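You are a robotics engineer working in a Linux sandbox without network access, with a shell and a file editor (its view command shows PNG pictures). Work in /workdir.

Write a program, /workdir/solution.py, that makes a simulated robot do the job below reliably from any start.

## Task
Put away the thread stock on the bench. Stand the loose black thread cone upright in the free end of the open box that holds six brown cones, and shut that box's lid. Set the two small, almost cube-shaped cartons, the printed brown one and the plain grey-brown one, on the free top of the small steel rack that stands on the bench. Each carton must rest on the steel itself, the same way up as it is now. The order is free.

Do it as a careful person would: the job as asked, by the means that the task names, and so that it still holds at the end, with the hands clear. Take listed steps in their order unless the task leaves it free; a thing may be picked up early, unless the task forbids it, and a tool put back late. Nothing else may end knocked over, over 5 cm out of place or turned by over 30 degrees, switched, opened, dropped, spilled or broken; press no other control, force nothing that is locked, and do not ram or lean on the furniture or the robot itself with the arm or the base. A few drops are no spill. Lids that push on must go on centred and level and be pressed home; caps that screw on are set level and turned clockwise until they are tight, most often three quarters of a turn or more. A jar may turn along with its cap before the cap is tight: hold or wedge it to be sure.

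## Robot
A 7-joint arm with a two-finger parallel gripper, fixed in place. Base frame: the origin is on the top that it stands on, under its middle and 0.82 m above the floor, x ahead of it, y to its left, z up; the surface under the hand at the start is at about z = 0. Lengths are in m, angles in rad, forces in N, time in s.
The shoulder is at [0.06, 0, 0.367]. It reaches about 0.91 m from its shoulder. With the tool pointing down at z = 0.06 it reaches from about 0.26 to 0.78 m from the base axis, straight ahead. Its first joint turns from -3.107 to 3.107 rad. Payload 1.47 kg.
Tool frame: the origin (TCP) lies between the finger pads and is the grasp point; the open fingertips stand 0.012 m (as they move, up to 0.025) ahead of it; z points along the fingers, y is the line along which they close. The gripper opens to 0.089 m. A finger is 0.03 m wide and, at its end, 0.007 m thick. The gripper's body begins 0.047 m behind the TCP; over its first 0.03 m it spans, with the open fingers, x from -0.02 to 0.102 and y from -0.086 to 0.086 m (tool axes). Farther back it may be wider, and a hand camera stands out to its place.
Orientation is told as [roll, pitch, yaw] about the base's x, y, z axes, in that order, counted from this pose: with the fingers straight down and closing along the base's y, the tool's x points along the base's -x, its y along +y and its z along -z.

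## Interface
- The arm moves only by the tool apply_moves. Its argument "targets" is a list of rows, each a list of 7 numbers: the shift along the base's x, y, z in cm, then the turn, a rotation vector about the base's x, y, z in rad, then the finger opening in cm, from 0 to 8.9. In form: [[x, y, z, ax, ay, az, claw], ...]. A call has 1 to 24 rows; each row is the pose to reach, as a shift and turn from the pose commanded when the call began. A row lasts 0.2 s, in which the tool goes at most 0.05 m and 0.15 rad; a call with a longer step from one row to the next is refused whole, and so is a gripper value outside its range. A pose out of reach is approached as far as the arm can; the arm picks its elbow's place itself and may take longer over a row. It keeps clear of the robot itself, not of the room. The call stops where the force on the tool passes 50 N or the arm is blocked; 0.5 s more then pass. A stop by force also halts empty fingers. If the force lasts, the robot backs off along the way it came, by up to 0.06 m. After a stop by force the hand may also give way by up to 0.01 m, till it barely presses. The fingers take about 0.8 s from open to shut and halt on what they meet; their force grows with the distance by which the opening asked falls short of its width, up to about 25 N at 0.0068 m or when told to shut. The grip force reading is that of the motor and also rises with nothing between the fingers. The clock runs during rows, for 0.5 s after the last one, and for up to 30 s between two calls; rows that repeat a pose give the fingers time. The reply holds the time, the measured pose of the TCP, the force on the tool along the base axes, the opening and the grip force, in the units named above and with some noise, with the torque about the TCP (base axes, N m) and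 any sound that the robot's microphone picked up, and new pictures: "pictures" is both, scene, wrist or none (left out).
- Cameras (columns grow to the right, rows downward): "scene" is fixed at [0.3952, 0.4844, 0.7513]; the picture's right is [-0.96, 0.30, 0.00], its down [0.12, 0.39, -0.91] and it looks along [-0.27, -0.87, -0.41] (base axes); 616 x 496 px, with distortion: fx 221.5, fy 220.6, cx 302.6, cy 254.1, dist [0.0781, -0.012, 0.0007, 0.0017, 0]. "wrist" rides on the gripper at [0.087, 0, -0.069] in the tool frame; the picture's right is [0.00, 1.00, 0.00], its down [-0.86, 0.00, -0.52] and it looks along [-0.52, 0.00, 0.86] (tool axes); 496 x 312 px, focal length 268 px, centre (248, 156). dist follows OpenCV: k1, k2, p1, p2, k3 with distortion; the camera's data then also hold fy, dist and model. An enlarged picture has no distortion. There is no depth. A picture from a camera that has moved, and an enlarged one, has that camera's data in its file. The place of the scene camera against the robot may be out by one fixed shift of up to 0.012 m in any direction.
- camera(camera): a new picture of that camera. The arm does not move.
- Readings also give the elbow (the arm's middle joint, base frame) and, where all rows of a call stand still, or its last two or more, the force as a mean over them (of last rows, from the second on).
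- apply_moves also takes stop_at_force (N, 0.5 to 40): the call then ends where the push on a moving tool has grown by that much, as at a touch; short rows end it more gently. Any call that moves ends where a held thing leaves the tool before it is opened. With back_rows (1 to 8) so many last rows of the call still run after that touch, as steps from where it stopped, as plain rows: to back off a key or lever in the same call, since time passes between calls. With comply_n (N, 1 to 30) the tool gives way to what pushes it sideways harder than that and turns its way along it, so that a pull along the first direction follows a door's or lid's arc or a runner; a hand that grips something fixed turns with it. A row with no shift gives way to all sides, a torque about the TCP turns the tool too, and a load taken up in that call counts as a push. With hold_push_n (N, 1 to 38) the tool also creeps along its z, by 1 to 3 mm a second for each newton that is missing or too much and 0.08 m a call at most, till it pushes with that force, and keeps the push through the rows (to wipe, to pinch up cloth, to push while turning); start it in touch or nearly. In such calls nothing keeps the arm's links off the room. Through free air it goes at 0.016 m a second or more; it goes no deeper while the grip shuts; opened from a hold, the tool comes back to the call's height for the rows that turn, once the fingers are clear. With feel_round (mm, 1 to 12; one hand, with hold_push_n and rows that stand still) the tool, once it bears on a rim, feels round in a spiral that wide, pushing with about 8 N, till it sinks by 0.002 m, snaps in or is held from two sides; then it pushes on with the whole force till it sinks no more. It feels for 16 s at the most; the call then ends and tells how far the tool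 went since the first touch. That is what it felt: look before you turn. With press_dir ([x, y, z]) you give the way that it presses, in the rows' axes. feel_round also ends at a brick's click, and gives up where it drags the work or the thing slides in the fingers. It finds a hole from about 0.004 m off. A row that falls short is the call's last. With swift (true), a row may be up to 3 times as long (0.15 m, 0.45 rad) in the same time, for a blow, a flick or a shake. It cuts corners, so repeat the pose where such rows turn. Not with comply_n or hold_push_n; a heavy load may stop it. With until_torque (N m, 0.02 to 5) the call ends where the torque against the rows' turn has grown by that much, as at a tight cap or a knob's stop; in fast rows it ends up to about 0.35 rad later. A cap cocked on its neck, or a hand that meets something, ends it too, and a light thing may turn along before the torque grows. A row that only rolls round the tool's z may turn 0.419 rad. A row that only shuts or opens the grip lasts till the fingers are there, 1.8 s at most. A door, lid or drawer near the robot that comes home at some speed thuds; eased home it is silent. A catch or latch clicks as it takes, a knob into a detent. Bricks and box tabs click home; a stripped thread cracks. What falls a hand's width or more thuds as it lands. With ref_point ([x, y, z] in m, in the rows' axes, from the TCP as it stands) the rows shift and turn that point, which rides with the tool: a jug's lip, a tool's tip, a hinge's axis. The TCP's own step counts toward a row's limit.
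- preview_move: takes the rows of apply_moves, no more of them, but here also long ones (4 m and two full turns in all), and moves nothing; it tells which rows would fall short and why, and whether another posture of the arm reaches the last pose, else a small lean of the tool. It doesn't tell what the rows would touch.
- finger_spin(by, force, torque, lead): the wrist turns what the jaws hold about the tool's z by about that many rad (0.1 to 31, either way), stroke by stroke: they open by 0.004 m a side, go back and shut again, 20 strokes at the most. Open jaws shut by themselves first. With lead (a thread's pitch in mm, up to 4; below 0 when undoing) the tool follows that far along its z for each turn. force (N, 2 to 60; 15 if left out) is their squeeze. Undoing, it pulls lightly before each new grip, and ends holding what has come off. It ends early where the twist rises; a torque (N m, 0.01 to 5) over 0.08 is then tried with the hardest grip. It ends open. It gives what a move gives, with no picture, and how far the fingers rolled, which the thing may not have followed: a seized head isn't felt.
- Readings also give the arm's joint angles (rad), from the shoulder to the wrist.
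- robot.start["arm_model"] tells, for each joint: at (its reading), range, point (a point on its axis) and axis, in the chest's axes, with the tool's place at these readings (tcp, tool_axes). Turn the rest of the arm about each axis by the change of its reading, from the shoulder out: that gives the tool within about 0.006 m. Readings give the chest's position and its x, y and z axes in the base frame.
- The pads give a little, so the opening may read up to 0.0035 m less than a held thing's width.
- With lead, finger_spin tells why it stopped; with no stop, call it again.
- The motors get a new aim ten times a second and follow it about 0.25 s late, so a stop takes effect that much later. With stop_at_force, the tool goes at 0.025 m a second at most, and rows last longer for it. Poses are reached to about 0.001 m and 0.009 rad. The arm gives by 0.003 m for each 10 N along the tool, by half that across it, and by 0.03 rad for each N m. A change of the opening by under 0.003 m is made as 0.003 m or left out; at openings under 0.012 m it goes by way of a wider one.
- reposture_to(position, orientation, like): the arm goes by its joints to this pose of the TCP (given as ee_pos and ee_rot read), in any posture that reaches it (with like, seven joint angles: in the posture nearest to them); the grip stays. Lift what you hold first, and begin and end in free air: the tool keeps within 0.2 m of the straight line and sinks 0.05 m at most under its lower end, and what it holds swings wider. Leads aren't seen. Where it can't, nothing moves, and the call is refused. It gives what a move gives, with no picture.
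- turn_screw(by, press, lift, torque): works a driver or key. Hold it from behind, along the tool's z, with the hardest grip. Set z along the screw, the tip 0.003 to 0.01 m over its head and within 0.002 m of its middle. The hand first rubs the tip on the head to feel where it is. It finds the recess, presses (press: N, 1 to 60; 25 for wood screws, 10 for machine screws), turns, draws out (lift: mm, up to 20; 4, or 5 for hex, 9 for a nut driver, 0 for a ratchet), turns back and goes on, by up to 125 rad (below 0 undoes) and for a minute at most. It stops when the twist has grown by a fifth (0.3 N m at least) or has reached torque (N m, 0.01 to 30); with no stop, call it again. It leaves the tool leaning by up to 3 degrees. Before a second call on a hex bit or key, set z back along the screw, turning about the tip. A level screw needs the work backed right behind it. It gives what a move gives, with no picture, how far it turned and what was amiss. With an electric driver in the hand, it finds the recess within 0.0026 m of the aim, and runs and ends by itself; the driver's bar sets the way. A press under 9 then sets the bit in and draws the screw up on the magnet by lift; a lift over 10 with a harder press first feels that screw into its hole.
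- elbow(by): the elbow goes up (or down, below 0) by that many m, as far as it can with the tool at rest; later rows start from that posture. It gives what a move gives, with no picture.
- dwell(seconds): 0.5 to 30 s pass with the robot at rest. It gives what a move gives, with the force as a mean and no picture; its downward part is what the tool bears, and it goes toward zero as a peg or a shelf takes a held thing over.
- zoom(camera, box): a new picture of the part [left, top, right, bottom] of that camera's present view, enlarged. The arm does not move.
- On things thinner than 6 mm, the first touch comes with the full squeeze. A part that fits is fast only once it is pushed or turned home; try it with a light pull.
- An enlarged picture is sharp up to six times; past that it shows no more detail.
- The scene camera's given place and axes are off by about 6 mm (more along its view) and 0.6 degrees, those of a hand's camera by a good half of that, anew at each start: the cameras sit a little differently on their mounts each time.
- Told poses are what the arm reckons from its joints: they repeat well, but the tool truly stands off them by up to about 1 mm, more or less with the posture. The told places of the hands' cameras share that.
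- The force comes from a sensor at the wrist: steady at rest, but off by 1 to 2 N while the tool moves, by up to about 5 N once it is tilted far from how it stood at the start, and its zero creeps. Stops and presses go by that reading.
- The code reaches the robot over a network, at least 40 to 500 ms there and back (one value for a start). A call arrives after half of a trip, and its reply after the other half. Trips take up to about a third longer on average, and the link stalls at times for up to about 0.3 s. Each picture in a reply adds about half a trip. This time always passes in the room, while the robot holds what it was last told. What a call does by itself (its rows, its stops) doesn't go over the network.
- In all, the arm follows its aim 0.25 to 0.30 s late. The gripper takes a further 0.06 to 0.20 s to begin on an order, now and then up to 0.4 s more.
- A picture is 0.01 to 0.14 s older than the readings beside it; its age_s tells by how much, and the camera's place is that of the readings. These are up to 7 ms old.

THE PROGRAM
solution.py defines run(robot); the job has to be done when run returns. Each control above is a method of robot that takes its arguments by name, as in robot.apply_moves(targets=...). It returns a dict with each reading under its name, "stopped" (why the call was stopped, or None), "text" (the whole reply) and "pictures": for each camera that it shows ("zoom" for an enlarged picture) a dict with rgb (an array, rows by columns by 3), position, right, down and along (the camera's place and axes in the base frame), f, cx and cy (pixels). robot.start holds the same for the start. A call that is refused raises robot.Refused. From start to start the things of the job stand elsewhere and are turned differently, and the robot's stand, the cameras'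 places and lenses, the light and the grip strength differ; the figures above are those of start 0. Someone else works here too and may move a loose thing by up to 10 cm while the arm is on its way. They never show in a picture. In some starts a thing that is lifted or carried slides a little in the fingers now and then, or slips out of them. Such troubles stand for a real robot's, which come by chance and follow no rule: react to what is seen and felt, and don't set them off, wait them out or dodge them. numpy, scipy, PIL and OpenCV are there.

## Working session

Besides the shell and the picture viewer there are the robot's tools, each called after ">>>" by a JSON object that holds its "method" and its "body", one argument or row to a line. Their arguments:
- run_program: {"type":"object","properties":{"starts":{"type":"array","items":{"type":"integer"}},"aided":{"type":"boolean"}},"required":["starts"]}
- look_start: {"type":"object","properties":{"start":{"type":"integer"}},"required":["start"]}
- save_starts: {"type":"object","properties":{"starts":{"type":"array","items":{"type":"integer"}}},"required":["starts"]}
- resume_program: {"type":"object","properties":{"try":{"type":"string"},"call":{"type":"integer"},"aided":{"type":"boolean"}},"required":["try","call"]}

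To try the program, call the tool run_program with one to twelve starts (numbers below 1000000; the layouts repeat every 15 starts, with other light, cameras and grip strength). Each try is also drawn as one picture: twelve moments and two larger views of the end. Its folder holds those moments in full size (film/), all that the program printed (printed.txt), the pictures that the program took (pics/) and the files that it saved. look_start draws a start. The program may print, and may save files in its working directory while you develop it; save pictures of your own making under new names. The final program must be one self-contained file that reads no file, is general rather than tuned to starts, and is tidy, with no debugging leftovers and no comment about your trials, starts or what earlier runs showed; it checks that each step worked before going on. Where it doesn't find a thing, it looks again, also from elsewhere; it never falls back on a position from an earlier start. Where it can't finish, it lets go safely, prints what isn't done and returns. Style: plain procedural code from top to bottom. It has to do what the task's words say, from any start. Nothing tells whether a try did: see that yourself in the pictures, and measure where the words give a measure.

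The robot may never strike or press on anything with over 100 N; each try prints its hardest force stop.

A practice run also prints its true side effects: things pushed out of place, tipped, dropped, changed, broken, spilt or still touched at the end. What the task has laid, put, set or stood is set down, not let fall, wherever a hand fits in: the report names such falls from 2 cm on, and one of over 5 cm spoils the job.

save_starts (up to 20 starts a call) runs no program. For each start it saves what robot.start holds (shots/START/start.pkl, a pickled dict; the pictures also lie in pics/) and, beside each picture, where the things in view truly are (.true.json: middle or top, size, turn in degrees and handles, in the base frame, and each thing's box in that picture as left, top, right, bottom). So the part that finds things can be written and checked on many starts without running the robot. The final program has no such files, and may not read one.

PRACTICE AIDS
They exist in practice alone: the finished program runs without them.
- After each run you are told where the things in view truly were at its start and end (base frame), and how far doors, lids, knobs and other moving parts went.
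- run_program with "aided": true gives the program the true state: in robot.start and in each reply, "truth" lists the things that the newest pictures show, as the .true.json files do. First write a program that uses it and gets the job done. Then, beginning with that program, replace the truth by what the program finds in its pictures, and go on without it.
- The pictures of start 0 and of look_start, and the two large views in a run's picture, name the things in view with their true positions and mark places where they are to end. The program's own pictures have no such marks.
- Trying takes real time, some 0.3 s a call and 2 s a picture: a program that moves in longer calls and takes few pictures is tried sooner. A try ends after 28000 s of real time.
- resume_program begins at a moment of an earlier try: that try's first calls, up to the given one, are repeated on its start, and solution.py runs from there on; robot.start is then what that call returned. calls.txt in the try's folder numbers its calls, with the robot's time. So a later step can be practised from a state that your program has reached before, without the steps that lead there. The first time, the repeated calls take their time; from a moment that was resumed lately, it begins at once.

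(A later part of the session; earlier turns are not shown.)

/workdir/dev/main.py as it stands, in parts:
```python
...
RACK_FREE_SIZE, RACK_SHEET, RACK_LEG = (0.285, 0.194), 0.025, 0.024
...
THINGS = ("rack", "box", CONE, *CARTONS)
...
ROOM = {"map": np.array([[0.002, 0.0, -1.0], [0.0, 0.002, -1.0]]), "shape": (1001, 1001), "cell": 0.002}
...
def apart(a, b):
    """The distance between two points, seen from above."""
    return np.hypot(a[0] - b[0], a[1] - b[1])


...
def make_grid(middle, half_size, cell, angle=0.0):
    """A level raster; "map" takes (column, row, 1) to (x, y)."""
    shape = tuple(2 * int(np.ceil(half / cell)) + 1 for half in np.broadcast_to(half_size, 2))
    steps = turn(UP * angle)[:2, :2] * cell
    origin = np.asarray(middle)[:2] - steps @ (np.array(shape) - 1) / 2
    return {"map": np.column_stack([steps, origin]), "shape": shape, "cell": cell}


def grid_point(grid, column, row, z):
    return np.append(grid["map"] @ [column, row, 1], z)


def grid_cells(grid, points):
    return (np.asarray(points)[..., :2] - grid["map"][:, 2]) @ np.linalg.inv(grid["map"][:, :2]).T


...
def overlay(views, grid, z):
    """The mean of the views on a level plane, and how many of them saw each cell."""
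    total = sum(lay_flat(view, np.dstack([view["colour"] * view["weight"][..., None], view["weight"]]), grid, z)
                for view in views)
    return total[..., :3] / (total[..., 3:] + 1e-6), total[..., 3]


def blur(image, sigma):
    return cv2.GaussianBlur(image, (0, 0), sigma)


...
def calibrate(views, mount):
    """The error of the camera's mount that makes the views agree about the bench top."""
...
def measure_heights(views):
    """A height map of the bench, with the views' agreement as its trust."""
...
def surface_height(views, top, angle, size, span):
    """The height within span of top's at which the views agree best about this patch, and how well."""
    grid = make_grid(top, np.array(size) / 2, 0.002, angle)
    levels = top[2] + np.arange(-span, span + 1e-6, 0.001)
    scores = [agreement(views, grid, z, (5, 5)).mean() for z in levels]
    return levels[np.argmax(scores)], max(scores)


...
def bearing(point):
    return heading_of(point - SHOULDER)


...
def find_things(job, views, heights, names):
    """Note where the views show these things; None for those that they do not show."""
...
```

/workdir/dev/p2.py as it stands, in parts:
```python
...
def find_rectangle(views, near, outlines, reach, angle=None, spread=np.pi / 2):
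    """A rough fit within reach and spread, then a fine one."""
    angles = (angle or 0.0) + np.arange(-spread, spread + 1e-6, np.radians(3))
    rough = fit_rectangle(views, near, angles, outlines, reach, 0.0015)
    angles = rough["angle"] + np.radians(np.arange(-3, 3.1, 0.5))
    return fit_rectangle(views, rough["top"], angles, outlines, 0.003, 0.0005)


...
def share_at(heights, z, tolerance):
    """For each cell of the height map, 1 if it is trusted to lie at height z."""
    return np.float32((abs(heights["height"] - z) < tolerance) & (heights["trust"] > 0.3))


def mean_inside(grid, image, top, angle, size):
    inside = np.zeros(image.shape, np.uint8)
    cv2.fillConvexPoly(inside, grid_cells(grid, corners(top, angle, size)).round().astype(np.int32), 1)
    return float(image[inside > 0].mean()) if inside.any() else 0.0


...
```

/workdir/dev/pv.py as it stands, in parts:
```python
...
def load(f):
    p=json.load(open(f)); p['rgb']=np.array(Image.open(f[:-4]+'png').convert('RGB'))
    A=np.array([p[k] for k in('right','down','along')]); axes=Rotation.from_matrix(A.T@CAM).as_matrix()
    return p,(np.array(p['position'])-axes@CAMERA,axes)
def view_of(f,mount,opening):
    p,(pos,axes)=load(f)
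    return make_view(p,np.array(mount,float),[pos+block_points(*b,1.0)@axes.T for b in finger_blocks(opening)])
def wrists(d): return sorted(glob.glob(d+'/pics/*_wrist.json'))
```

```bash
cd /workdir; sed -n 331,640p dev/p5.py; cat dev/tail.py; cat dev/pv.py
```

```text
        dragging = min(rating(job, fields, load, between([pinch, end])[1:]),
                       rating(job, fields, hand, between([end, backed(end, 0.1)])))
        moved = carton | {"top": carton["top"] + shift}
        lifting, _ = best_pose(job, fields, hand, carton_holds(moved, leans=(0.0, -0.3, 0.3)))
        drags.append((2 * min(dragging, 0.0) + lifting - 0.05 * distance, shift))
    dragging, shift = best_plan(drags)
    return min(score, dragging / 2), pinch, sidestep, shift


def plan_way_aside(job):
    """The stations of the lowest and shortest free way to a place where the load has room to rise, if any."""
    fields, points = surroundings(job)
    for lift, distance, angle in product((0.02, 0.04), np.arange(0.02, 0.37, 0.02), np.arange(24) * np.pi / 12):
        way = [shifted(job["pose"], UP * lift), shifted(job["pose"], UP * lift + level(angle) * distance)]
        if not cramping(way[1]) and faces_bench(way[1][0]):
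            room = np.clip(clearance(fields, points, way[0]), 0.0, 0.01)
            if all(clearance(fields, points, pose) >= room and not overreach(pose)
                   for pose in between(way + [shifted(way[1], UP * 0.2)])):
                return way
    return []


def plan_carton_place(job, name):
    """(pose, carton's top) for the held carton on the rack: at the back if that is free, else in front."""
    kind, rack, grasp = CARTONS[name], job["scene"]["rack"], job["held"]["grasp"]
    carton = job["scene"][name]
    points = np.vstack([hand_points(carton_opening(name)), in_hand(grasp, carton_points(carton, kind["size"], 0.05))])
    offset = (grasp[0] - carton["top"]) @ grasp[1]
    tops = [rack["top"] + rack["front"] * slot + rack["open_way"] * 0.008 + UP * (kind["height"] - TOP_SAG)
            for slot in RACK_SLOTS]
    turns = [hand_axes(heading_of(side * rack["open_way"]), lean_of(grasp)) for side in (1, -1)]
    options = [((top + axes @ offset, axes), 0.025 * number + 0.002 * np.linalg.norm(axes - grasp[1]))
               for number, top in enumerate(tops) for axes in turns]
    _, place = best_pose(job, obstacles(job["scene"], name), points, options)
    return place, place[0] - place[1] @ offset


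def plan_lid_sweep(job):
    """The path on which the shut fingertips swing the lid over, from behind it to the box's rim."""
    box = job["scene"]["box"]
    fields = obstacles(job["scene"] | {"box": None})
    angles = np.linspace(min(box["lid"] + 0.45, 2.35), 0.2, 16)
    tips = [on_lid(box, angle + 0.1, 0.085) - box["front"] * 0.012 * np.sin(angle) for angle in angles]
    tips = [tips[0] - box["front"] * 0.02] + tips[1:-1] + [on_lid(box, 0.0, 0.085) + UP * 0.028]
    paths = []
    for shift in (0.0, -0.04, 0.04, -0.08, 0.08):
        for lean in np.arange(-0.4, 0.41, 0.1):
            for side in (1, -1):
                axes = turn(level(bearing(box["top"]) + np.pi / 2) * lean) @ hand_axes(heading_of(side * box["front"]))
                path = [backed((tip + box["free_way"] * shift, axes), fingertip_reach(0.0)) for tip in tips]
                path = [shifted(path[0], UP * 0.08)] + path
                score = rating(job, fields, hand_points(0.0), path[:2] + path[5::4] + [shifted(path[-1], -UP * 0.03)])
                paths.append((score - 0.05 * abs(shift) - 0.02 * abs(lean) + 0.002 * side, path))
    return best_plan(paths)[1]


# ---------------------------------------------------------------- the job

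def reach_to(job, station):
    """Go on toward a grasp, stopping at the first touch, and remember the way back."""
    start = job["pose"]
    move(job, [station], 0.025, stop_at_force=4)
    job["way back"].insert(0, start)


def take_up(job, name, width, squeeze, points, way):
    """Close on a thing of this width and shape, check that it is held and lift it along this way."""
    grasp, opening = job["pose"], job["opening"]
    set_opening(job, width - squeeze)
    job["held"] = {"name": name, "least width": width - 0.012, "opening": opening, "grasp": grasp, "way": way,
                   "own points": in_hand(grasp, points),
                   "points": in_hand(grasp, np.vstack([points, points - UP * SLIDE]))}
    check_grip(job)
    move(job, way, 0.08)
    job["way back"] = []


def let_go(job):
    """Open the fingers as wide as they came and rise from the thing."""
    held, job["held"] = job["held"], None
    job["last seen"][held["name"]] = job["pose"][0]
    set_opening(job, held["opening"])
    move(job, [shifted(job["pose"], UP * 0.07)], 0.05)


def set_down(job, place):
    """Lower what is held by touch until it stands at this pose, and let go."""
    touched = feel_down(job, place[0][2] - 0.018, 3)
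    if not touched or job["pose"][0][2] > place[0][2] + SLIDE + 0.005:
        job["failed poses"].append(place)
        raise Setback(f"the {job['held']['name']} did not come to rest at the expected height")
    let_go(job)


def confirm_box(job, view):
    """Check the box's place in a close view; returns by how much it had to be corrected."""
    box = job["scene"]["box"]
    shift = confirm_outline(view, box, box_outlines())["top"] - box["top"]
    box["top"] = box["top"] + shift
    return shift


def take_cone(job, grasp):
    cone, job["grasp tried"] = job["scene"][CONE], [grasp]
    set_opening(job, LYING_OPENING if is_lying(cone) else CONE_OPENING)
    travel(job, backed(grasp, 0.15))
    for distance in (0.07, 0.0):
        top = confirm_cone(job, look(job))
        grasp, cone["top"] = shifted(grasp, top - cone["top"]), top
        reach_to(job, backed(grasp, distance))
    take_up(job, CONE, CONE_WIDTH, 0.018, cone_points(cone), way_out(job["pose"]))


def rescue_cone(job):
    """Bring the cone to a bare part of the bench, upright if the grasp allows it, and find it there."""
    score, grasp, lean = plan_cone_rescue(job)
    if score < HOPELESS:
        raise Setback(f"no grasp reaches the {CONE}")
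    take_cone(job, grasp)
    place = plan_cone_parking(job, lean)
    travel(job, shifted(place, UP * (SLIDE + 0.04)))
    set_down(job, place)
    look_again(job, (CONE,), 0)
    locate(job, (CONE,))


def stow_cone(job):
    """Stand the black cone in the free end of the box."""
    scene = job["scene"]
    locate(job, ("box", CONE))
    for _ in range(3):
        score, grasp = (-1.0, None) if is_lying(scene[CONE]) else plan_cone(job)
        if score > HOPELESS / 2:
            break
        if in_free_end(scene["box"], scene[CONE]["top"]) and not is_lying(scene[CONE]):
            return
        rescue_cone(job)
    else:
        raise Setback(f"no grasp takes the {CONE} into the box")
    take_cone(job, grasp)

    _, place = plan_cone_place(job, obstacles(scene, CONE), lean_of(grasp))
    travel(job, shifted(place, UP * 0.15))
    place = shifted(place, confirm_box(job, look(job)))
    move(job, [shifted(place, UP * 0.135)], 0.08)
    set_down(job, place)
    move(job, [shifted(place, UP * 0.11), backed(shifted(place, UP * 0.05), 0.1)], 0.08)
    view = look(job)
    confirm_box(job, view)
    scene[CONE]["top"] = confirm_tube(view, at_height(place[0], BOX_FLOOR + CONE_HEIGHT), 0.02)


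def shut_lid(job):
    """Swing the lid over and press it home."""
    box = job["scene"]["box"]
    path = plan_lid_sweep(job)
    set_opening(job, 0.0)
    travel(job, path[0])
    move(job, path[1:2], 0.025, stop_at_force=4)
    move(job, path[2:], 0.05)
    tip_drop = -(hand_points(0.0) @ path[-1][1].T)[:, 2].min()
    for force in (15, 25, 38):
        touched = feel_down(job, BOX_RIM + tip_drop - 0.02, force)
        if job["pose"][0][2] - tip_drop < BOX_RIM + 0.004:
            break
    move(job, [shifted(job["pose"], UP * 0.05), backed(shifted(job["pose"], UP * 0.05), 0.08)], 0.08)
    views = [look(job)]
    move(job, [shifted(job["pose"], box["free_way"] * 0.06)], 0.1)
    views.append(look(job))
    z, _ = surface_height(views, on_lid(box, 0.0, 0.09), box["angle"], (0.22, 0.02), 0.015)
    if not touched or z > BOX_RIM + 0.006:
        raise Setback("the lid is not down")
    box["lid"] = 0.0


def rests_on_rack(scene, name):
    kind, carton, rack = CARTONS[name], scene[name], scene["rack"]
    outline = corners(carton["top"], carton["angle"], kind["size"])
    return (abs(carton["top"][2] - kind["height"] - rack["top"][2]) < 0.01
            and all(within(rack, RACK_FREE_SIZE, corner) for corner in outline))


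def reach_carton(job, name, grasp, sidestep):
    """Bring the open fingers round a carton, correcting the grasp by close views."""
    carton, job["grasp tried"] = job["scene"][name], [grasp]
    set_opening(job, carton_opening(name))
    travel(job, way_in(grasp, sidestep)[0])
    for station in range(1, len(way_in(grasp, sidestep))):
        seen = confirm_outline(look(job), carton, CARTONS[name]["outlines"])
        correction = turn(UP * (seen["angle"] - carton["angle"]))
        grasp = seen["top"] + correction @ (grasp[0] - carton["top"]), correction @ grasp[1]
        carton.update(seen)
        reach_to(job, way_in(grasp, sidestep)[station])


def drag_carton(job, name):
    """Draw a carton out of a nook along the bench, if any hold reaches it, and find it again."""
    score, pinch, sidestep, shift = plan_carton_drag(job, name)
    if score > HOPELESS:
        reach_carton(job, name, pinch, sidestep)
        set_opening(job, CARTONS[name]["size"][1] - CARTON_SQUEEZE)
        follow(job, [shifted(job["pose"], shift + UP * 0.002)], 0.025, stop_at_force=8)
        job["way back"], job["last seen"][name] = [], job["pose"][0]
        set_opening(job, carton_opening(name))
        move(job, [backed(job["pose"], 0.1)], 0.025, stop_at_force=8)
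        look_again(job, (name,), 0)
        locate(job, (name,))


def leave_nook(job):
    """Carry the load aside, low and level, to where it can rise without cramping the arm."""
    way = plan_way_aside(job)
    if way:
        move(job, way, 0.13)
        job["held"]["way"] += way


def shelve_carton(job, name):
    """Set a carton on the rack's free top."""
    scene, kind = job["scene"], CARTONS[name]
    locate(job, ("rack", name))
    score, grasp, sidestep, retreat = plan_carton(job, name)
    if score < HOPELESS:
        if rests_on_rack(scene, name):
            return
        drag_carton(job, name)
        _, grasp, sidestep, retreat = plan_carton(job, name)
    carton = scene[name]
    reach_carton(job, name, grasp, sidestep)
    take_up(job, name, kind["size"][1], CARTON_SQUEEZE, carton_points(carton, kind["size"], kind["height"]),
            way_out(job["pose"], sidestep, retreat))
    if cramping(job["pose"]) > 0.015:
        leave_nook(job)

    place, top = plan_carton_place(job, name)
    travel(job, shifted(place, UP * (SLIDE + 0.025)))
    set_down(job, place)
    move(job, [backed(shifted(place, UP * 0.04), 0.08)], 0.08)
    carton.update(top=top, angle=heading_of(place[1][:, 0]))
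    carton.update(confirm_outline(look(job), carton, kind["outlines"]))


def clear_hand(job):
    """After a setback: draw back, and return what is held to where it stood."""
    way, job["way back"] = job["way back"], []
    follow(job, way or [into_reach(shifted(job["pose"], UP * (0.03 if job["held"] else 0.1)))], 0.025, stop_at_force=15)
    if job["held"]:
        _, low, *above = job["held"]["way"]
        travel(job, above[-1])
        move(job, above[::-1], 0.08)
        follow(job, [low, shifted(low, -UP * 0.032)], 0.015, stop_at_force=3)
        let_go(job)


def recover(job, name, attempt):
    """Get ready to try a step anew; a box whose lid hides the cones keeps its known place."""
    clear_hand(job)
    box = job["scene"]["box"]
    look_again(job, {CONE: ("box", CONE), LID: ("box",)}.get(name, (name,)), attempt)
    if name == LID and (job["scene"]["box"] is None or apart(job["scene"]["box"]["top"], box["top"]) > 0.15):
        job["scene"]["box"], job["last seen"]["box"] = box, box["top"]


def persist(job, name, step, *arguments):
    """Carry out a step, anew after each setback; returns whether it got done."""
    troubles = Setback, job["robot"].Refused
    for attempt in range(TRIES):
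        job["grasp tried"] = []
        try:
            if attempt or job["held"]:
                recover(job, name, attempt)
            step(job, *arguments)
            return True
        except troubles as trouble:
            print(f"{name}: {trouble}")
    with suppress(*troubles):
        clear_hand(job)
    with suppress(*troubles):
        if job["held"] and feel_down(job, 0.02, 3):
            let_go(job)
    return False


def easier_first(job):
    """The cartons' names; taking the one with more room first makes room for the other."""
    scene = job["scene"]
    return sorted(CARTONS, key=lambda name: -plan_carton(job, name)[0] if scene[name] and scene["rack"] else 2.0)


def run(robot):
    scene = dict.fromkeys(THINGS)
    scene.update({"other cones": [], "bare spots": [], "clutter": np.zeros(ROOM["shape"], np.float32)})
    job = {"robot": robot, "scene": scene, "opening": OPEN, "mount": np.zeros(6), "held": None,
           "surveys": 0, "last seen": {}, "way back": [], "grasp tried": [], "failed poses": []}
    record(job, robot.start)

    done = {CONE: persist(job, CONE, stow_cone)}
    done[LID] = done[CONE] and persist(job, LID, shut_lid)
    for name in easier_first(job):
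        done[name] = persist(job, name, shelve_carton, name)

    with suppress(Setback, robot.Refused):
        follow(job, [into_reach(shifted(job["pose"], UP * 0.05))], 0.1)
    left = [name for name in done if not done[name]]
    print("Not done: " + ", ".join(left) if left else "The job is done.")


# ---- dev logging
import sys, time, pickle
_run, _record = run, record
np.set_printoptions(precision=4, suppress=True, linewidth=220)
_last = {}
def record(job, reply):
    _record(job, reply)
    _last["n"] = _last.get("n", -1) + 1
    st = (reply.get("stopped") or "")[:110]
    print(f"  [{_last['n']}] t={reply['t']} pos={reply['ee_pos']} rot={reply['ee_rot']} F={reply['force']} w={reply['grip_width']} g={reply['grip_force']} J={reply['joint angles']} {reply.get('heard') or ''} {st}")
    for t in reply.get("truth", []):
        if t["name"] in ("Sitarvik thread box", "grey thread box") or (t["name"] == "thread cone" and abs(t["size"][2] - 0.083) < 0.002) or (t["name"] == "lid" and abs(t["pivot"][2] - 0.098) < 0.01 and t["now"] > 0.5):
            key = (t.get("pivot") or t["centre"], t.get("yaw"), t.get("tilt"), t.get("now"))
            old = _last.get(t["name"])
            if old is None or np.linalg.norm(np.subtract(old[0], key[0])) > 0.002 or old[2] != key[2] or old[3] != key[3]:
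                print("      TRUTH", t["name"], key)
                _last[t["name"]] = key
        elif t["name"] != "lid" and "centre" in t:
            seen = _last.setdefault("all" + t["name"], [])
            d = min([np.linalg.norm(np.subtract(p, t["centre"])) for p in seen] + [1])
            if d > 0.0025:
                if d < 0.03: print("BUMPED", t["name"], t["centre"], round(d, 4))
                seen.append(t["centre"])
    return reply
def _logged(name, show):
    f = globals()[name]
    def g(*a, **k):
        t0 = time.process_time()
        try:
            r = f(*a, **k)
        except Setback as e:
            print(f"> {name} SETBACK {e}"); raise
        print(f"> {name} ({time.process_time() - t0:.1f}s)", show(r, *a)); sys.stdout.flush()
        return r
    globals()[name] = g
def _pose(p): return f"{p[0]} head={np.degrees(heading_of(p[1][:, 0])):.0f} lean={lean_of(p):.2f} J={posture(p)[4:].round(2)}"
_logged("find_things", lambda r, job, views, h, names: (len(views), job["mount"], {k: job["scene"][k] for k in list(names) + ["other cones"]}))
_logged("route", lambda r, job, goal: (round(max(p[0][2] for l, _ in r for p in l), 3), [m for _, m in r]))
_logged("confirm_tube", lambda r, v, top, reach: (r, r - top))
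_logged("find_lying_cone", lambda r, *a: r)
_logged("confirm_outline", lambda r, v, th, o: (r, r["top"] - th["top"]))
_logged("plan_cone", lambda r, job: (round(r[0], 4), _pose(r[1])))
_logged("plan_carton", lambda r, job, name: (name, round(r[0], 4), _pose(r[1]), r[2], r[3]))
_logged("plan_carton_drag", lambda r, job, name: (name, round(r[0], 4), _pose(r[1]), r[1][1][2].round(2), r[2], r[3]))
_logged("leave_nook", lambda r, job: job["pose"][0])
_logged("plan_cone_rescue", lambda r, job: (r[0], _pose(r[1]), r[2]))
_logged("plan_cone_parking", lambda r, job, lean: _pose(r))
_logged("plan_lid_sweep", lambda r, job: (_pose(r[1]), r[-1][0]))
_logged("surface_height", lambda r, *a: r)
_logged("set_down", lambda r, job, place, *a: _pose(place))
def run(robot):
    out = sys.stdout
    sys.stdout = open("log.txt", "w")
    try:
        _run(robot)
    finally:
        sys.stdout.flush(); sys.stdout = out
        print("".join(l[:200] for l in open("log.txt") if l[0] not in " >")[-900:])
import sys,glob,json,os; sys.path.insert(0,'/workdir/dev')
from main import *
from PIL import Image
np.set_printoptions(precision=3,suppress=True,linewidth=200)
CAM=np.array([[0,1,0],[-np.cos(CAMERA_TILT),0,-np.sin(CAMERA_TILT)],[-np.sin(CAMERA_TILT),0,np.cos(CAMERA_TILT)]])
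def load(f):
    p=json.load(open(f)); p['rgb']=np.array(Image.open(f[:-4]+'png').convert('RGB'))
    A=np.array([p[k] for k in('right','down','along')]); axes=Rotation.from_matrix(A.T@CAM).as_matrix()
    return p,(np.array(p['position'])-axes@CAMERA,axes)
def view_of(f,mount,opening):
    p,(pos,axes)=load(f)
    return make_view(p,np.array(mount,float),[pos+block_points(*b,1.0)@axes.T for b in finger_blocks(opening)])
def wrists(d): return sorted(glob.glob(d+'/pics/*_wrist.json'))
```

```bash
cd /workdir; ls runs/033_start112; cat runs/033_start112/printed.txt; wc -l runs/033_start112/calls.txt; cut -c1-200 runs/033_start112/calls.txt | tail -30; ls runs/033_start112/pics | head -70
```

```text
calls.txt
film
film.png
pics
printed.txt
solution.py
black cone: there is no clear way
black cone: there is no clear way
black cone: there is no clear way
black cone: there is no clear way
black cone: there is no clear way
black cone: there is no clear way
black cone: there is no clear way
black cone: there is no clear way
printed brown carton: there is no clear way
printed brown carton: there is no clear way
printed brown carton: there is no clear way
printed brown carton: the printed brown carton was not found
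printed brown carton: the printed brown carton was not found
printed brown carton: the printed brown carton was not found
printed brown carton: the printed brown carton was not found
printed brown carton: the printed brown carton was not found
plain grey carton: the plain grey carton was not found
plain grey carton: the plain grey carton was not found
plain grey carton: the plain grey carton was not found
plain grey carton: the plain grey carton was not found
plain grey carton: the plain grey carton was not found
plain grey carton: the plain grey carton was not found
plain grey carton: the plain grey carton was not found
plain grey carton: the plain grey carton was not found
Not done: black cone, lid, printed brown carton, plain grey carton
132 runs/033_start112/calls.txt
103 199.4 s apply_moves
104 200.6 s apply_moves
105 201.8 s apply_moves
106 203.0 s apply_moves
107 204.1 s apply_moves
108 205.3 s apply_moves
109 206.5 s apply_moves
110 207.7 s apply_moves
111 208.8 s apply_moves
112 210.0 s apply_moves
113 211.2 s apply_moves
114 212.4 s apply_moves
115 213.5 s apply_moves
116 214.7 s apply_moves
117 215.9 s apply_moves
118 217.0 s apply_moves
119 218.2 s apply_moves
120 219.4 s apply_moves
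121 220.6 s apply_moves
122 221.7 s apply_moves
123 222.9 s apply_moves
124 224.1 s apply_moves
125 225.2 s apply_moves
126 226.4 s apply_moves
127 227.6 s apply_moves
128 228.7 s apply_moves
129 229.9 s apply_moves
130 231.1 s apply_moves
131 232.0 s apply_moves
132 233.0 s apply_moves
000_scene.json
000_scene.png
000_wrist.json
000_wrist.png
011_wrist.json
011_wrist.png
013_wrist.json
013_wrist.png
017_wrist.json
017_wrist.png
019_wrist.json
019_wrist.png
023_wrist.json
023_wrist.png
027_wrist.json
027_wrist.png
029_wrist.json
029_wrist.png
033_wrist.json
033_wrist.png
037_wrist.json
037_wrist.png
041_wrist.json
041_wrist.png
049_wrist.json
049_wrist.png
051_wrist.json
051_wrist.png
054_wrist.json
054_wrist.png
058_wrist.json
058_wrist.png
060_wrist.json
060_wrist.png
064_wrist.json
064_wrist.png
067_wrist.json
067_wrist.png
069_wrist.json
069_wrist.png
073_wrist.json
073_wrist.png
075_wrist.json
075_wrist.png
```

```bash
cd /workdir; cat runs/033_start106/printed.txt;  grep -n -i "block" runs/033_start106/calls.txt | cut -c1-260 | head -20; cat runs/033_start101/printed.txt; grep -n -i "block" runs/033_start101/calls.txt | cut -c1-260 | head -20; head -5 runs/033_start106/calls.txt
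```

```text
black cone: the black cone is not between the fingers
plain grey carton: stopped in row 9: the arm was blocked (arm near the robot's body); the commanded pose is now the measured one
plain grey carton: stopped in row 3: the arm was blocked (arm near the robot's body); the commanded pose is now the measured one
plain grey carton: stopped in row 3: the arm was blocked (arm near the robot's body); the commanded pose is now the measured one
plain grey carton: stopped in row 5: the arm was blocked (arm near the robot's body); the commanded pose is now the measured one
plain grey carton: stopped in row 3: the arm was blocked (forearm on the robot's body); the commanded pose is now the measured one
plain grey carton: stopped in row 8: the arm was blocked (arm near the robot's body); the commanded pose is now the measured one
plain grey carton: the arm fell short
The job is done.
black cone: the black cone is not between the fingers
black cone: the black cone is not between the fingers
printed brown carton: it does not stand where it should
printed brown carton: the printed brown carton is not between the fingers
printed brown carton: the printed brown carton is not between the fingers
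plain grey carton: the plain grey carton is not between the fingers
plain grey carton: stopped in row 6: the arm was blocked (arm near the robot's body); the commanded pose is now the measured one
plain grey carton: stopped in row 1: the arm was blocked (arm near the robot's body); the commanded pose is now the measured one
plain grey carton: stopped in row 2: the arm was blocked (arm near the robot's body); the commanded pose is now the measured one
plain grey carton: stopped in row 1: the arm was blocked (arm near the robot's body); the commanded pose is now the measured one
plain grey carton: stopped in row 3: the arm was blocked (arm near the robot's body); the commanded pose is now the measured one
plain grey carton: stopped in row 9: the arm was blocked (forearm on the robot's body); the commanded pose is now the measured one
The job is done.
1 2.2 s apply_moves
2 4.8 s apply_moves
3 7.0 s apply_moves
4 8.3 s reposture_to
5 9.1 s apply_moves
```

```bash
cd /workdir; cat > dev/d28.py <<'E'
from pv import *
fs=wrists('runs/033_start112')[1:]
views=[view_of(f,np.zeros(6),0.0) for f in fs]
for f in fs:
    p,(pos,ax)=load(f); print(f[-14:],pos,round(bearing(pos),2))
scene=dict.fromkeys(THINGS); scene.update({"other cones": [], "bare spots": [], "clutter": np.zeros(ROOM["shape"], np.float32)})
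job={"scene":scene,"last seen":{}}
m=calibrate(views[:20],np.zeros(6)); print(m)
h=measure_heights(views[:20])
find_things(job,views[:20],h,["rack","box"])
print(scene["rack"],scene["box"])
import pickle; pickle.dump((scene,h),open('/tmp/s112.pkl','wb'))
E
python3 dev/d28.py; sed -n 70,104p runs/033_start112/calls.txt | tr '\n' ';'; grep -n "find_things" runs/034_start112/log.txt | cut -c1-900 | head -2
```

```text
011_wrist.json [ 0.27  -0.364  0.549] -1.05
013_wrist.json [ 0.361 -0.293  0.549] -0.77
017_wrist.json [ 0.429 -0.196  0.55 ] -0.49
019_wrist.json [ 0.47  -0.089  0.55 ] -0.21
023_wrist.json [0.478 0.027 0.549] 0.07
027_wrist.json [0.455 0.141 0.55 ] 0.34
029_wrist.json [0.401 0.244 0.55 ] 0.62
033_wrist.json [0.32  0.328 0.55 ] 0.9
037_wrist.json [0.22  0.388 0.55 ] 1.18
041_wrist.json [0.107 0.416 0.55 ] 1.46
049_wrist.json [0.094 0.277 0.549] 1.45
051_wrist.json [0.168 0.258 0.55 ] 1.17
054_wrist.json [0.234 0.218 0.55 ] 0.9
058_wrist.json [0.288 0.161 0.549] 0.62
060_wrist.json [0.323 0.093 0.55 ] 0.34
064_wrist.json [0.339 0.016 0.55 ] 0.06
067_wrist.json [ 0.333 -0.061  0.55 ] -0.22
069_wrist.json [ 0.306 -0.133  0.549] -0.49
073_wrist.json [ 0.26  -0.196  0.551] -0.78
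075_wrist.json [ 0.199 -0.243  0.549] -1.05
[ 0.001 -0.004  0.002 -0.003 -0.004 -0.001]
{'score': 0.4142194092273712, 'top': array([ 0.538, -0.143,  0.267]), 'angle': np.float64(-1.5707963267948966), 'front': array([-0.,  1., -0.]), 'open_way': array([ 1.,  0., -0.])} {'score': 0.7316494584083557, 'top': array([0.268, 0.175, 0.097]), 'angle': np.float64(1.5682151636132806), 'free_way': array([-0.003, -1.   , -0.   ]), 'free_span': (np.float64(0.01861955282696166), 0.126), 'front': array([-1.   ,  0.003,  0.   ]), 'lid': np.float64(1.8500490071139892)}
70 154.3 s apply_moves;71 155.6 s apply_moves;72 157.0 s apply_moves;73 159.1 s apply_moves;74 160.5 s apply_moves;75 161.7 s apply_moves;76 163.8 s apply_moves;77 164.9 s apply_moves;78 166.1 s apply_moves;79 168.3 s apply_moves;80 169.5 s apply_moves;81 170.6 s apply_moves;82 172.8 s apply_moves;83 173.9 s apply_moves;84 175.1 s apply_moves;85 177.2 s apply_moves;86 178.4 s apply_moves;87 179.6 s apply_moves;88 181.8 s apply_moves;89 183.0 s apply_moves;90 184.1 s apply_moves;91 185.3 s apply_moves;92 186.5 s apply_moves;93 187.6 s apply_moves;94 188.8 s apply_moves;95 190.0 s apply_moves;96 191.1 s apply_moves;97 192.3 s apply_moves;98 193.5 s apply_moves;99 194.7 s apply_moves;100 195.8 s apply_moves;101 197.0 s apply_moves;102 198.2 s apply_moves;103 199.4 s apply_moves;104 200.6 s apply_moves;87:> find_things (5.2s) (20, array([ 0.0014, -0.0036,  0.002 , -0.0032, -0.0041, -0.0016]), {'rack': {'score': 0.6032248735427856, 'top': array([ 0.4895, -0.1884,  0.267 ]), 'angle': np.float64(-0.008726646259969427), 'front': array([-1.    ,  0.0087, -0.    ]), 'open_way': array([ 0.0087,  1.    , -0.    ])}, 'box': {'score': 0.7421963214874268, 'top': array([0.2681, 0.178 , 0.097 ]), 'angle': np.float64(-1.5760965776155962), 'free_way':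 array([-0.0053, -1.    ,  0.    ]), 'free_span': (np.float64(0.02208434211587745), 0.126), 'front': array([-1.    ,  0.0053, -0.    ]), 'lid': np.float64(1.8500490071139892)}, 'other cones': []})
113:> find_things (13.7s) (26, array([ 0.0014, -0.0036,  0.002 , -0.0032, -0.0041, -0.0016]), {'rack': {'score': 0.6032248735427856, 'top': array([ 0.4895, -0.1884,  0.267 ]), 'angle': np.float64(-0.008726646259969427), 'front': array([-1.    ,  0.0087, -0.    ]), 'open_way': array([ 0.0087,  1.    , -0.    ])}, 'box': {'score': 0.7436517477035522, 'top': array([0.2683, 0.1781, 0.097 ]), 'angle': np.float64(-1.5733774899765125), 'free_way': array([-0.0026, -1.    ,  0.    ]), 'free_span': (np.float64(0.022118656079430546), 0.126), 'front': array([-1.    ,  0.0026, -0.    ]), 'lid': np.float64(1.8500490071139892)}, 'black cone': {'top': array([0.1195, 0.2491, 0.083 ]), 'score': np.float32(0.93344927)}, 'printed brown carton': {'score': 1.1467652320861816, 'top': array([ 0.2221, -0.0986,  0.096 ]), 'angle': np.float64(-0.27925268031909095)}, 'plain grey carton': {'score': 1.182966917753219
```

View /workdir/runs/033_start112/film.png

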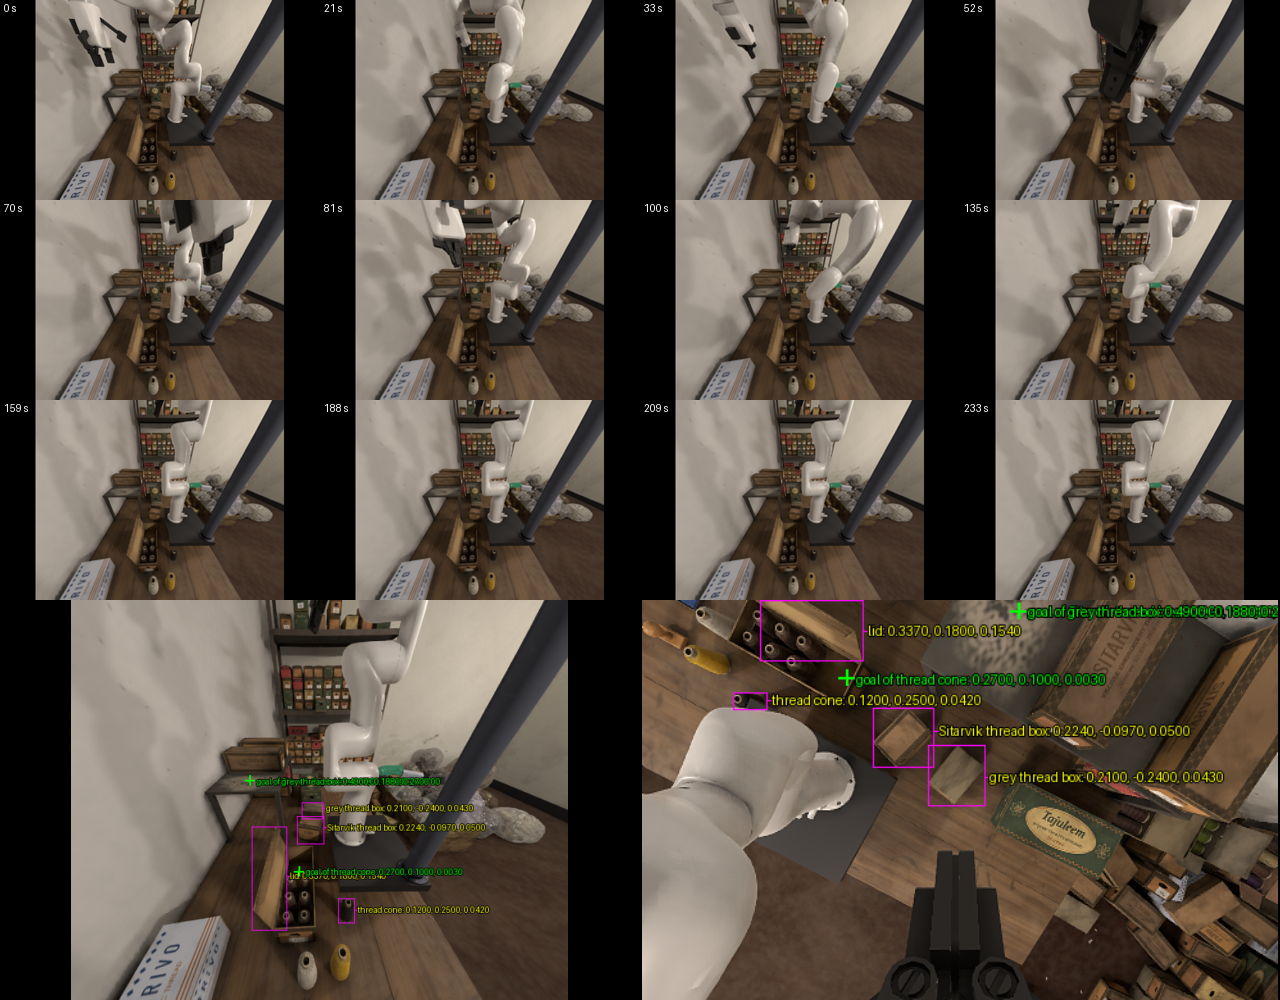

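```bash
cd /workdir; cat > dev/d29.py <<'E'
from pv import *
import pickle
fs=wrists('runs/033_start112')[1:]
m=np.array([ 0.0014, -0.0036,  0.002 , -0.0032, -0.0041, -0.0016])
views=[view_of(f,m,0.0) for f in fs]
scene,heights=pickle.load(open('/tmp/s112.pkl','rb'))
grid=heights["grid"]
_, z, (column, row) = max((patch.max(), z, cv2.minMaxLoc(patch)[3]) for z in np.arange(0.16, 0.34, 0.005)
                              for patch in [blur(share_at(heights, z, 0.004), 14)])
near = grid_point(grid, column, row, z); print(near,_)
near[2], _ = surface_height(views, near, 0.0, (0.1, 0.1), 0.008); print(near,_)
for reach in (0.055,0.09):
    r=find_rectangle(views, near, (RACK_FREE_SIZE,), reach); print(reach,r,mean_inside(grid, share_at(heights, near[2], 0.008), r["top"], r["angle"], RACK_FREE_SIZE))
g=make_grid(near,0.3,0.0015)
c,seen=overlay(views,g,near[2])
im=np.clip((c[...,0]-3.2)*120,0,255).astype(np.uint8)
sh=share_at(heights,near[2],0.008)
M=np.column_stack([np.eye(2)*g["cell"]/grid["cell"],grid_cells(grid,g["map"][:,2])])
s2=cv2.warpAffine(sh,M,g["shape"],flags=cv2.INTER_NEAREST|cv2.WARP_INVERSE_MAP)
cv2.imwrite('v/r112.png',np.hstack([im,(s2*255).astype(np.uint8)]))
E
python3 dev/d29.py
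```

```text
[ 0.559 -0.187  0.265] 0.5364544
[ 0.559 -0.187  0.267] 0.7671012
0.055 {'score': 0.41425201296806335, 'top': array([ 0.538, -0.145,  0.267]), 'angle': np.float64(-1.5707963267948966)} 0.6105555295944214
0.09 {'score': 0.6050835847854614, 'top': array([ 0.491, -0.189,  0.267]), 'angle': np.float64(-0.008726646259969427)} 0.8539983034133911
```

View /workdir/v/r112.png

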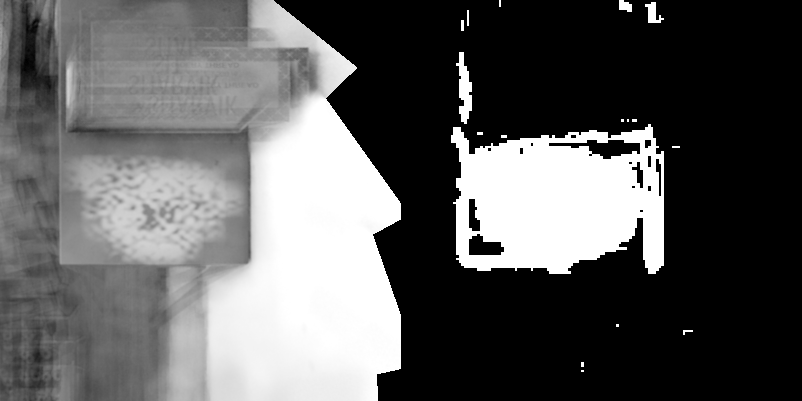

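```bash
cd /workdir; ls runs | sed 's/_start.*//' | sort | uniq -c | tr '\n' ' '; cat > dev/d30.py <<'E'
from pv import *
import pickle, re
from multiprocessing import Pool
cv2.setNumThreads(1)
def first_views(d):
    fs=[]
    for f in wrists(d)[1:]:
        p,(pos,ax)=load(f)
        if abs(pos[2]-0.55)<0.006 and abs(np.arcsin(-ax[2,0])+0.4)<0.03: fs.append(f)
        else: break
    return fs
def one(d):
    out='/tmp/rk_'+os.path.basename(d)+'.pkl'
    if os.path.exists(out): return
    fs=first_views(d)[:20]
    if len(fs)<10: return
    views=[view_of(f,np.zeros(6),0.0) for f in fs]
    m=calibrate(views,np.zeros(6)); h=measure_heights(views)
    pickle.dump((fs,m,h),open(out,'wb'))
if __name__=="__main__":
    ds=[d for d in sorted(glob.glob('runs/03[0-4]_*')+glob.glob('runs/02[4-7]_*'))]
    print(len(ds))
    with Pool(2) as p: p.map(one,ds,1)
E
time timeout 570 python3 dev/d30.py; ls /tmp/rk_* | wc -l
```

```text
      1 002       1 003       3 004       1 005       6 006       3 007       1 008       8 009       1 010       6 011       1 012       1 013       1 014       4 015       4 016       5 017       6 018      12 019       1 020       1 021       2 022      12 023       1 024       7 025      12 026       6 027       1 028       1 029       1 030       1 031      12 032      12 033       3 034 55
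48
real	6m13.610s
user	11m46.251s
sys	0m22.145s
```

```bash
cd /workdir; cat > dev/d31.py <<'E'
from pv import *
import pickle, re
from multiprocessing import Pool
cv2.setNumThreads(1)
def one(f):
    fs,m,heights=pickle.load(open(f,'rb'))
    views=[view_of(x,m,0.0) for x in fs]
    grid=heights["grid"]
    _, z, (column, row) = max((patch.max(), z, cv2.minMaxLoc(patch)[3]) for z in np.arange(0.16, 0.34, 0.005)
                              for patch in [blur(share_at(heights, z, 0.004), 14)])
    old = grid_point(grid, column, row, z)
    old[2], _ = surface_height(views, old, 0.0, (0.1, 0.1), 0.008)
    share=share_at(heights, old[2], 0.008)
    near=grid_point(grid,*cv2.minMaxLoc(blur(share,20))[3],old[2])
    r=find_rectangle(views, near, (RACK_FREE_SIZE,), 0.07)
    r0=find_rectangle(views, old, (RACK_FREE_SIZE,), 0.055)
    fill=mean_inside(grid, share, r["top"], r["angle"], RACK_FREE_SIZE)
    return f"{f[8:-4]:14s} n={len(fs)} old seed {apart(old,r['top']):.3f} new seed {apart(near,r['top']):.3f} {r['top']} {np.degrees(r['angle'])%180:.1f} score {r['score']:.2f} fill {fill:.2f} oldfit {apart(r0['top'],r['top']):.3f}"
if __name__=="__main__":
    with Pool(2) as p: print("\n".join(p.map(one,sorted(glob.glob('/tmp/rk_*')),1)))
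E
time timeout 570 python3 dev/d31.py
```

```text
025_start42    n=20 old seed 0.012 new seed 0.012 [ 0.062 -0.493  0.271] 90.0 score 0.69 fill 0.69 oldfit 0.000
025_start43    n=20 old seed 0.010 new seed 0.016 [ 0.162 -0.493  0.27 ] 90.0 score 0.67 fill 0.73 oldfit 0.000
025_start55    n=20 old seed 0.023 new seed 0.022 [ 0.113 -0.493  0.274] 90.0 score 0.68 fill 0.66 oldfit 0.000
025_start58    n=20 old seed 0.031 new seed 0.020 [ 0.162 -0.491  0.269] 90.0 score 0.73 fill 0.74 oldfit 0.000
025_start60    n=14 old seed 0.016 new seed 0.012 [ 0.111 -0.494  0.271] 90.0 score 0.66 fill 0.82 oldfit 0.000
025_start61    n=20 old seed 0.025 new seed 0.028 [ 0.16  -0.493  0.271] 89.5 score 0.71 fill 0.66 oldfit 0.000
025_start62    n=20 old seed 0.018 new seed 0.019 [ 0.112 -0.493  0.27 ] 90.0 score 0.67 fill 0.66 oldfit 0.000
026_start43    n=20 old seed 0.012 new seed 0.016 [ 0.162 -0.493  0.27 ] 90.0 score 0.66 fill 0.74 oldfit 0.000
026_start60    n=14 old seed 0.018 new seed 0.015 [ 0.111 -0.493  0.271] 90.0 score 0.65 fill 0.82 oldfit 0.000
026_start65    n=18 old seed 0.013 new seed 0.008 [ 0.111 -0.492  0.27 ] 90.0 score 0.69 fill 0.77 oldfit 0.000
026_start66    n=16 old seed 0.011 new seed 0.012 [0.491 0.313 0.269] 0.0 score 0.60 fill 0.73 oldfit 0.000
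026_start67    n=20 old seed 0.014 new seed 0.010 [ 0.493 -0.189  0.269] 179.5 score 0.56 fill 0.85 oldfit 0.000
026_start68    n=20 old seed 0.008 new seed 0.009 [ 0.112 -0.492  0.27 ] 90.0 score 0.69 fill 0.77 oldfit 0.000
026_start69    n=20 old seed 0.013 new seed 0.013 [ 0.111 -0.492  0.271] 90.0 score 0.68 fill 0.76 oldfit 0.000
026_start70    n=20 old seed 0.028 new seed 0.033 [ 0.112 -0.493  0.271] 90.0 score 0.71 fill 0.50 oldfit 0.000
026_start71    n=20 old seed 0.009 new seed 0.002 [ 0.112 -0.492  0.272] 90.0 score 0.69 fill 0.83 oldfit 0.000
026_start72    n=14 old seed 0.009 new seed 0.005 [ 0.062 -0.492  0.27 ] 90.0 score 0.67 fill 0.81 oldfit 0.000
026_start73    n=18 old seed 0.015 new seed 0.015 [ 0.16  -0.491  0.27 ] 90.0 score 0.68 fill 0.70 oldfit 0.000
026_start74    n=18 old seed 0.015 new seed 0.013 [ 0.112 -0.492  0.27 ] 90.0 score 0.68 fill 0.85 oldfit 0.000
030_start72    n=15 old seed 0.064 new seed 0.064 [ 0.062 -0.492  0.27 ] 90.0 score 0.60 fill 0.47 oldfit 0.029
031_start72    n=15 old seed 0.064 new seed 0.064 [ 0.062 -0.492  0.271] 90.0 score 0.60 fill 0.47 oldfit 0.017
032_start43    n=20 old seed 0.009 new seed 0.016 [ 0.162 -0.493  0.271] 90.0 score 0.67 fill 0.75 oldfit 0.000
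032_start72    n=14 old seed 0.011 new seed 0.009 [ 0.063 -0.492  0.27 ] 90.0 score 0.67 fill 0.81 oldfit 0.000
032_start75    n=20 old seed 0.008 new seed 0.004 [ 0.112 -0.493  0.271] 90.0 score 0.67 fill 0.85 oldfit 0.000
032_start76    n=18 old seed 0.019 new seed 0.007 [ 0.165 -0.494  0.273] 90.0 score 0.64 fill 0.77 oldfit 0.000
032_start77    n=20 old seed 0.014 new seed 0.011 [ 0.111 -0.493  0.271] 90.0 score 0.67 fill 0.76 oldfit 0.000
032_start78    n=14 old seed 0.035 new seed 0.012 [0.497 0.312 0.272] 0.0 score 0.59 fill 0.78 oldfit 0.000
032_start79    n=20 old seed 0.012 new seed 0.014 [0.491 0.312 0.27 ] 0.0 score 0.61 fill 0.74 oldfit 0.000
032_start80    n=16 old seed 0.011 new seed 0.011 [ 0.111 -0.492  0.271] 90.0 score 0.67 fill 0.86 oldfit 0.000
032_start81    n=16 old seed 0.017 new seed 0.016 [0.493 0.312 0.27 ] 179.5 score 0.57 fill 0.75 oldfit 0.000
032_start82    n=20 old seed 0.010 new seed 0.009 [ 0.494 -0.187  0.27 ] 0.0 score 0.59 fill 0.78 oldfit 0.000
032_start83    n=20 old seed 0.032 new seed 0.032 [ 0.111 -0.492  0.271] 90.0 score 0.70 fill 0.51 oldfit 0.000
032_start84    n=20 old seed 0.008 new seed 0.012 [ 0.113 -0.492  0.27 ] 90.0 score 0.70 fill 0.77 oldfit 0.000
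033_start100   n=20 old seed 0.011 new seed 0.011 [ 0.112 -0.493  0.271] 89.5 score 0.65 fill 0.82 oldfit 0.000
033_start101   n=14 old seed 0.008 new seed 0.011 [ 0.11  -0.492  0.269] 89.5 score 0.68 fill 0.81 oldfit 0.000
033_start102   n=20 old seed 0.013 new seed 0.006 [ 0.06  -0.492  0.27 ] 90.0 score 0.67 fill 0.81 oldfit 0.000
033_start103   n=18 old seed 0.015 new seed 0.017 [ 0.161 -0.491  0.27 ] 90.0 score 0.69 fill 0.76 oldfit 0.000
033_start104   n=20 old seed 0.011 new seed 0.008 [ 0.112 -0.491  0.27 ] 90.0 score 0.68 fill 0.84 oldfit 0.000
033_start105   n=20 old seed 0.011 new seed 0.011 [ 0.111 -0.492  0.271] 90.0 score 0.68 fill 0.79 oldfit 0.000
033_start106   n=18 old seed 0.010 new seed 0.012 [ 0.161 -0.491  0.269] 89.5 score 0.68 fill 0.80 oldfit 0.000
033_start107   n=16 old seed 0.012 new seed 0.013 [ 0.111 -0.492  0.271] 90.0 score 0.68 fill 0.79 oldfit 0.000
033_start108   n=14 old seed 0.011 new seed 0.017 [0.492 0.31  0.268] 0.0 score 0.58 fill 0.71 oldfit 0.000
033_start109   n=16 old seed 0.013 new seed 0.015 [0.496 0.31  0.27 ] 0.0 score 0.60 fill 0.73 oldfit 0.003
033_start110   n=18 old seed 0.013 new seed 0.011 [ 0.114 -0.491  0.269] 90.0 score 0.68 fill 0.73 oldfit 0.000
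033_start112   n=20 old seed 0.069 new seed 0.003 [ 0.491 -0.189  0.267] 179.5 score 0.61 fill 0.85 oldfit 0.064
034_start101   n=14 old seed 0.007 new seed 0.013 [ 0.11  -0.492  0.269] 89.5 score 0.68 fill 0.81 oldfit 0.000
034_start106   n=18 old seed 0.012 new seed 0.012 [ 0.161 -0.491  0.269] 89.5 score 0.69 fill 0.80 oldfit 0.000
034_start112   n=20 old seed 0.041 new seed 0.003 [ 0.491 -0.189  0.267] 179.5 score 0.60 fill 0.86 oldfit 0.000
real	1m57.602s
user	3m32.210s
sys	0m12.351s
```

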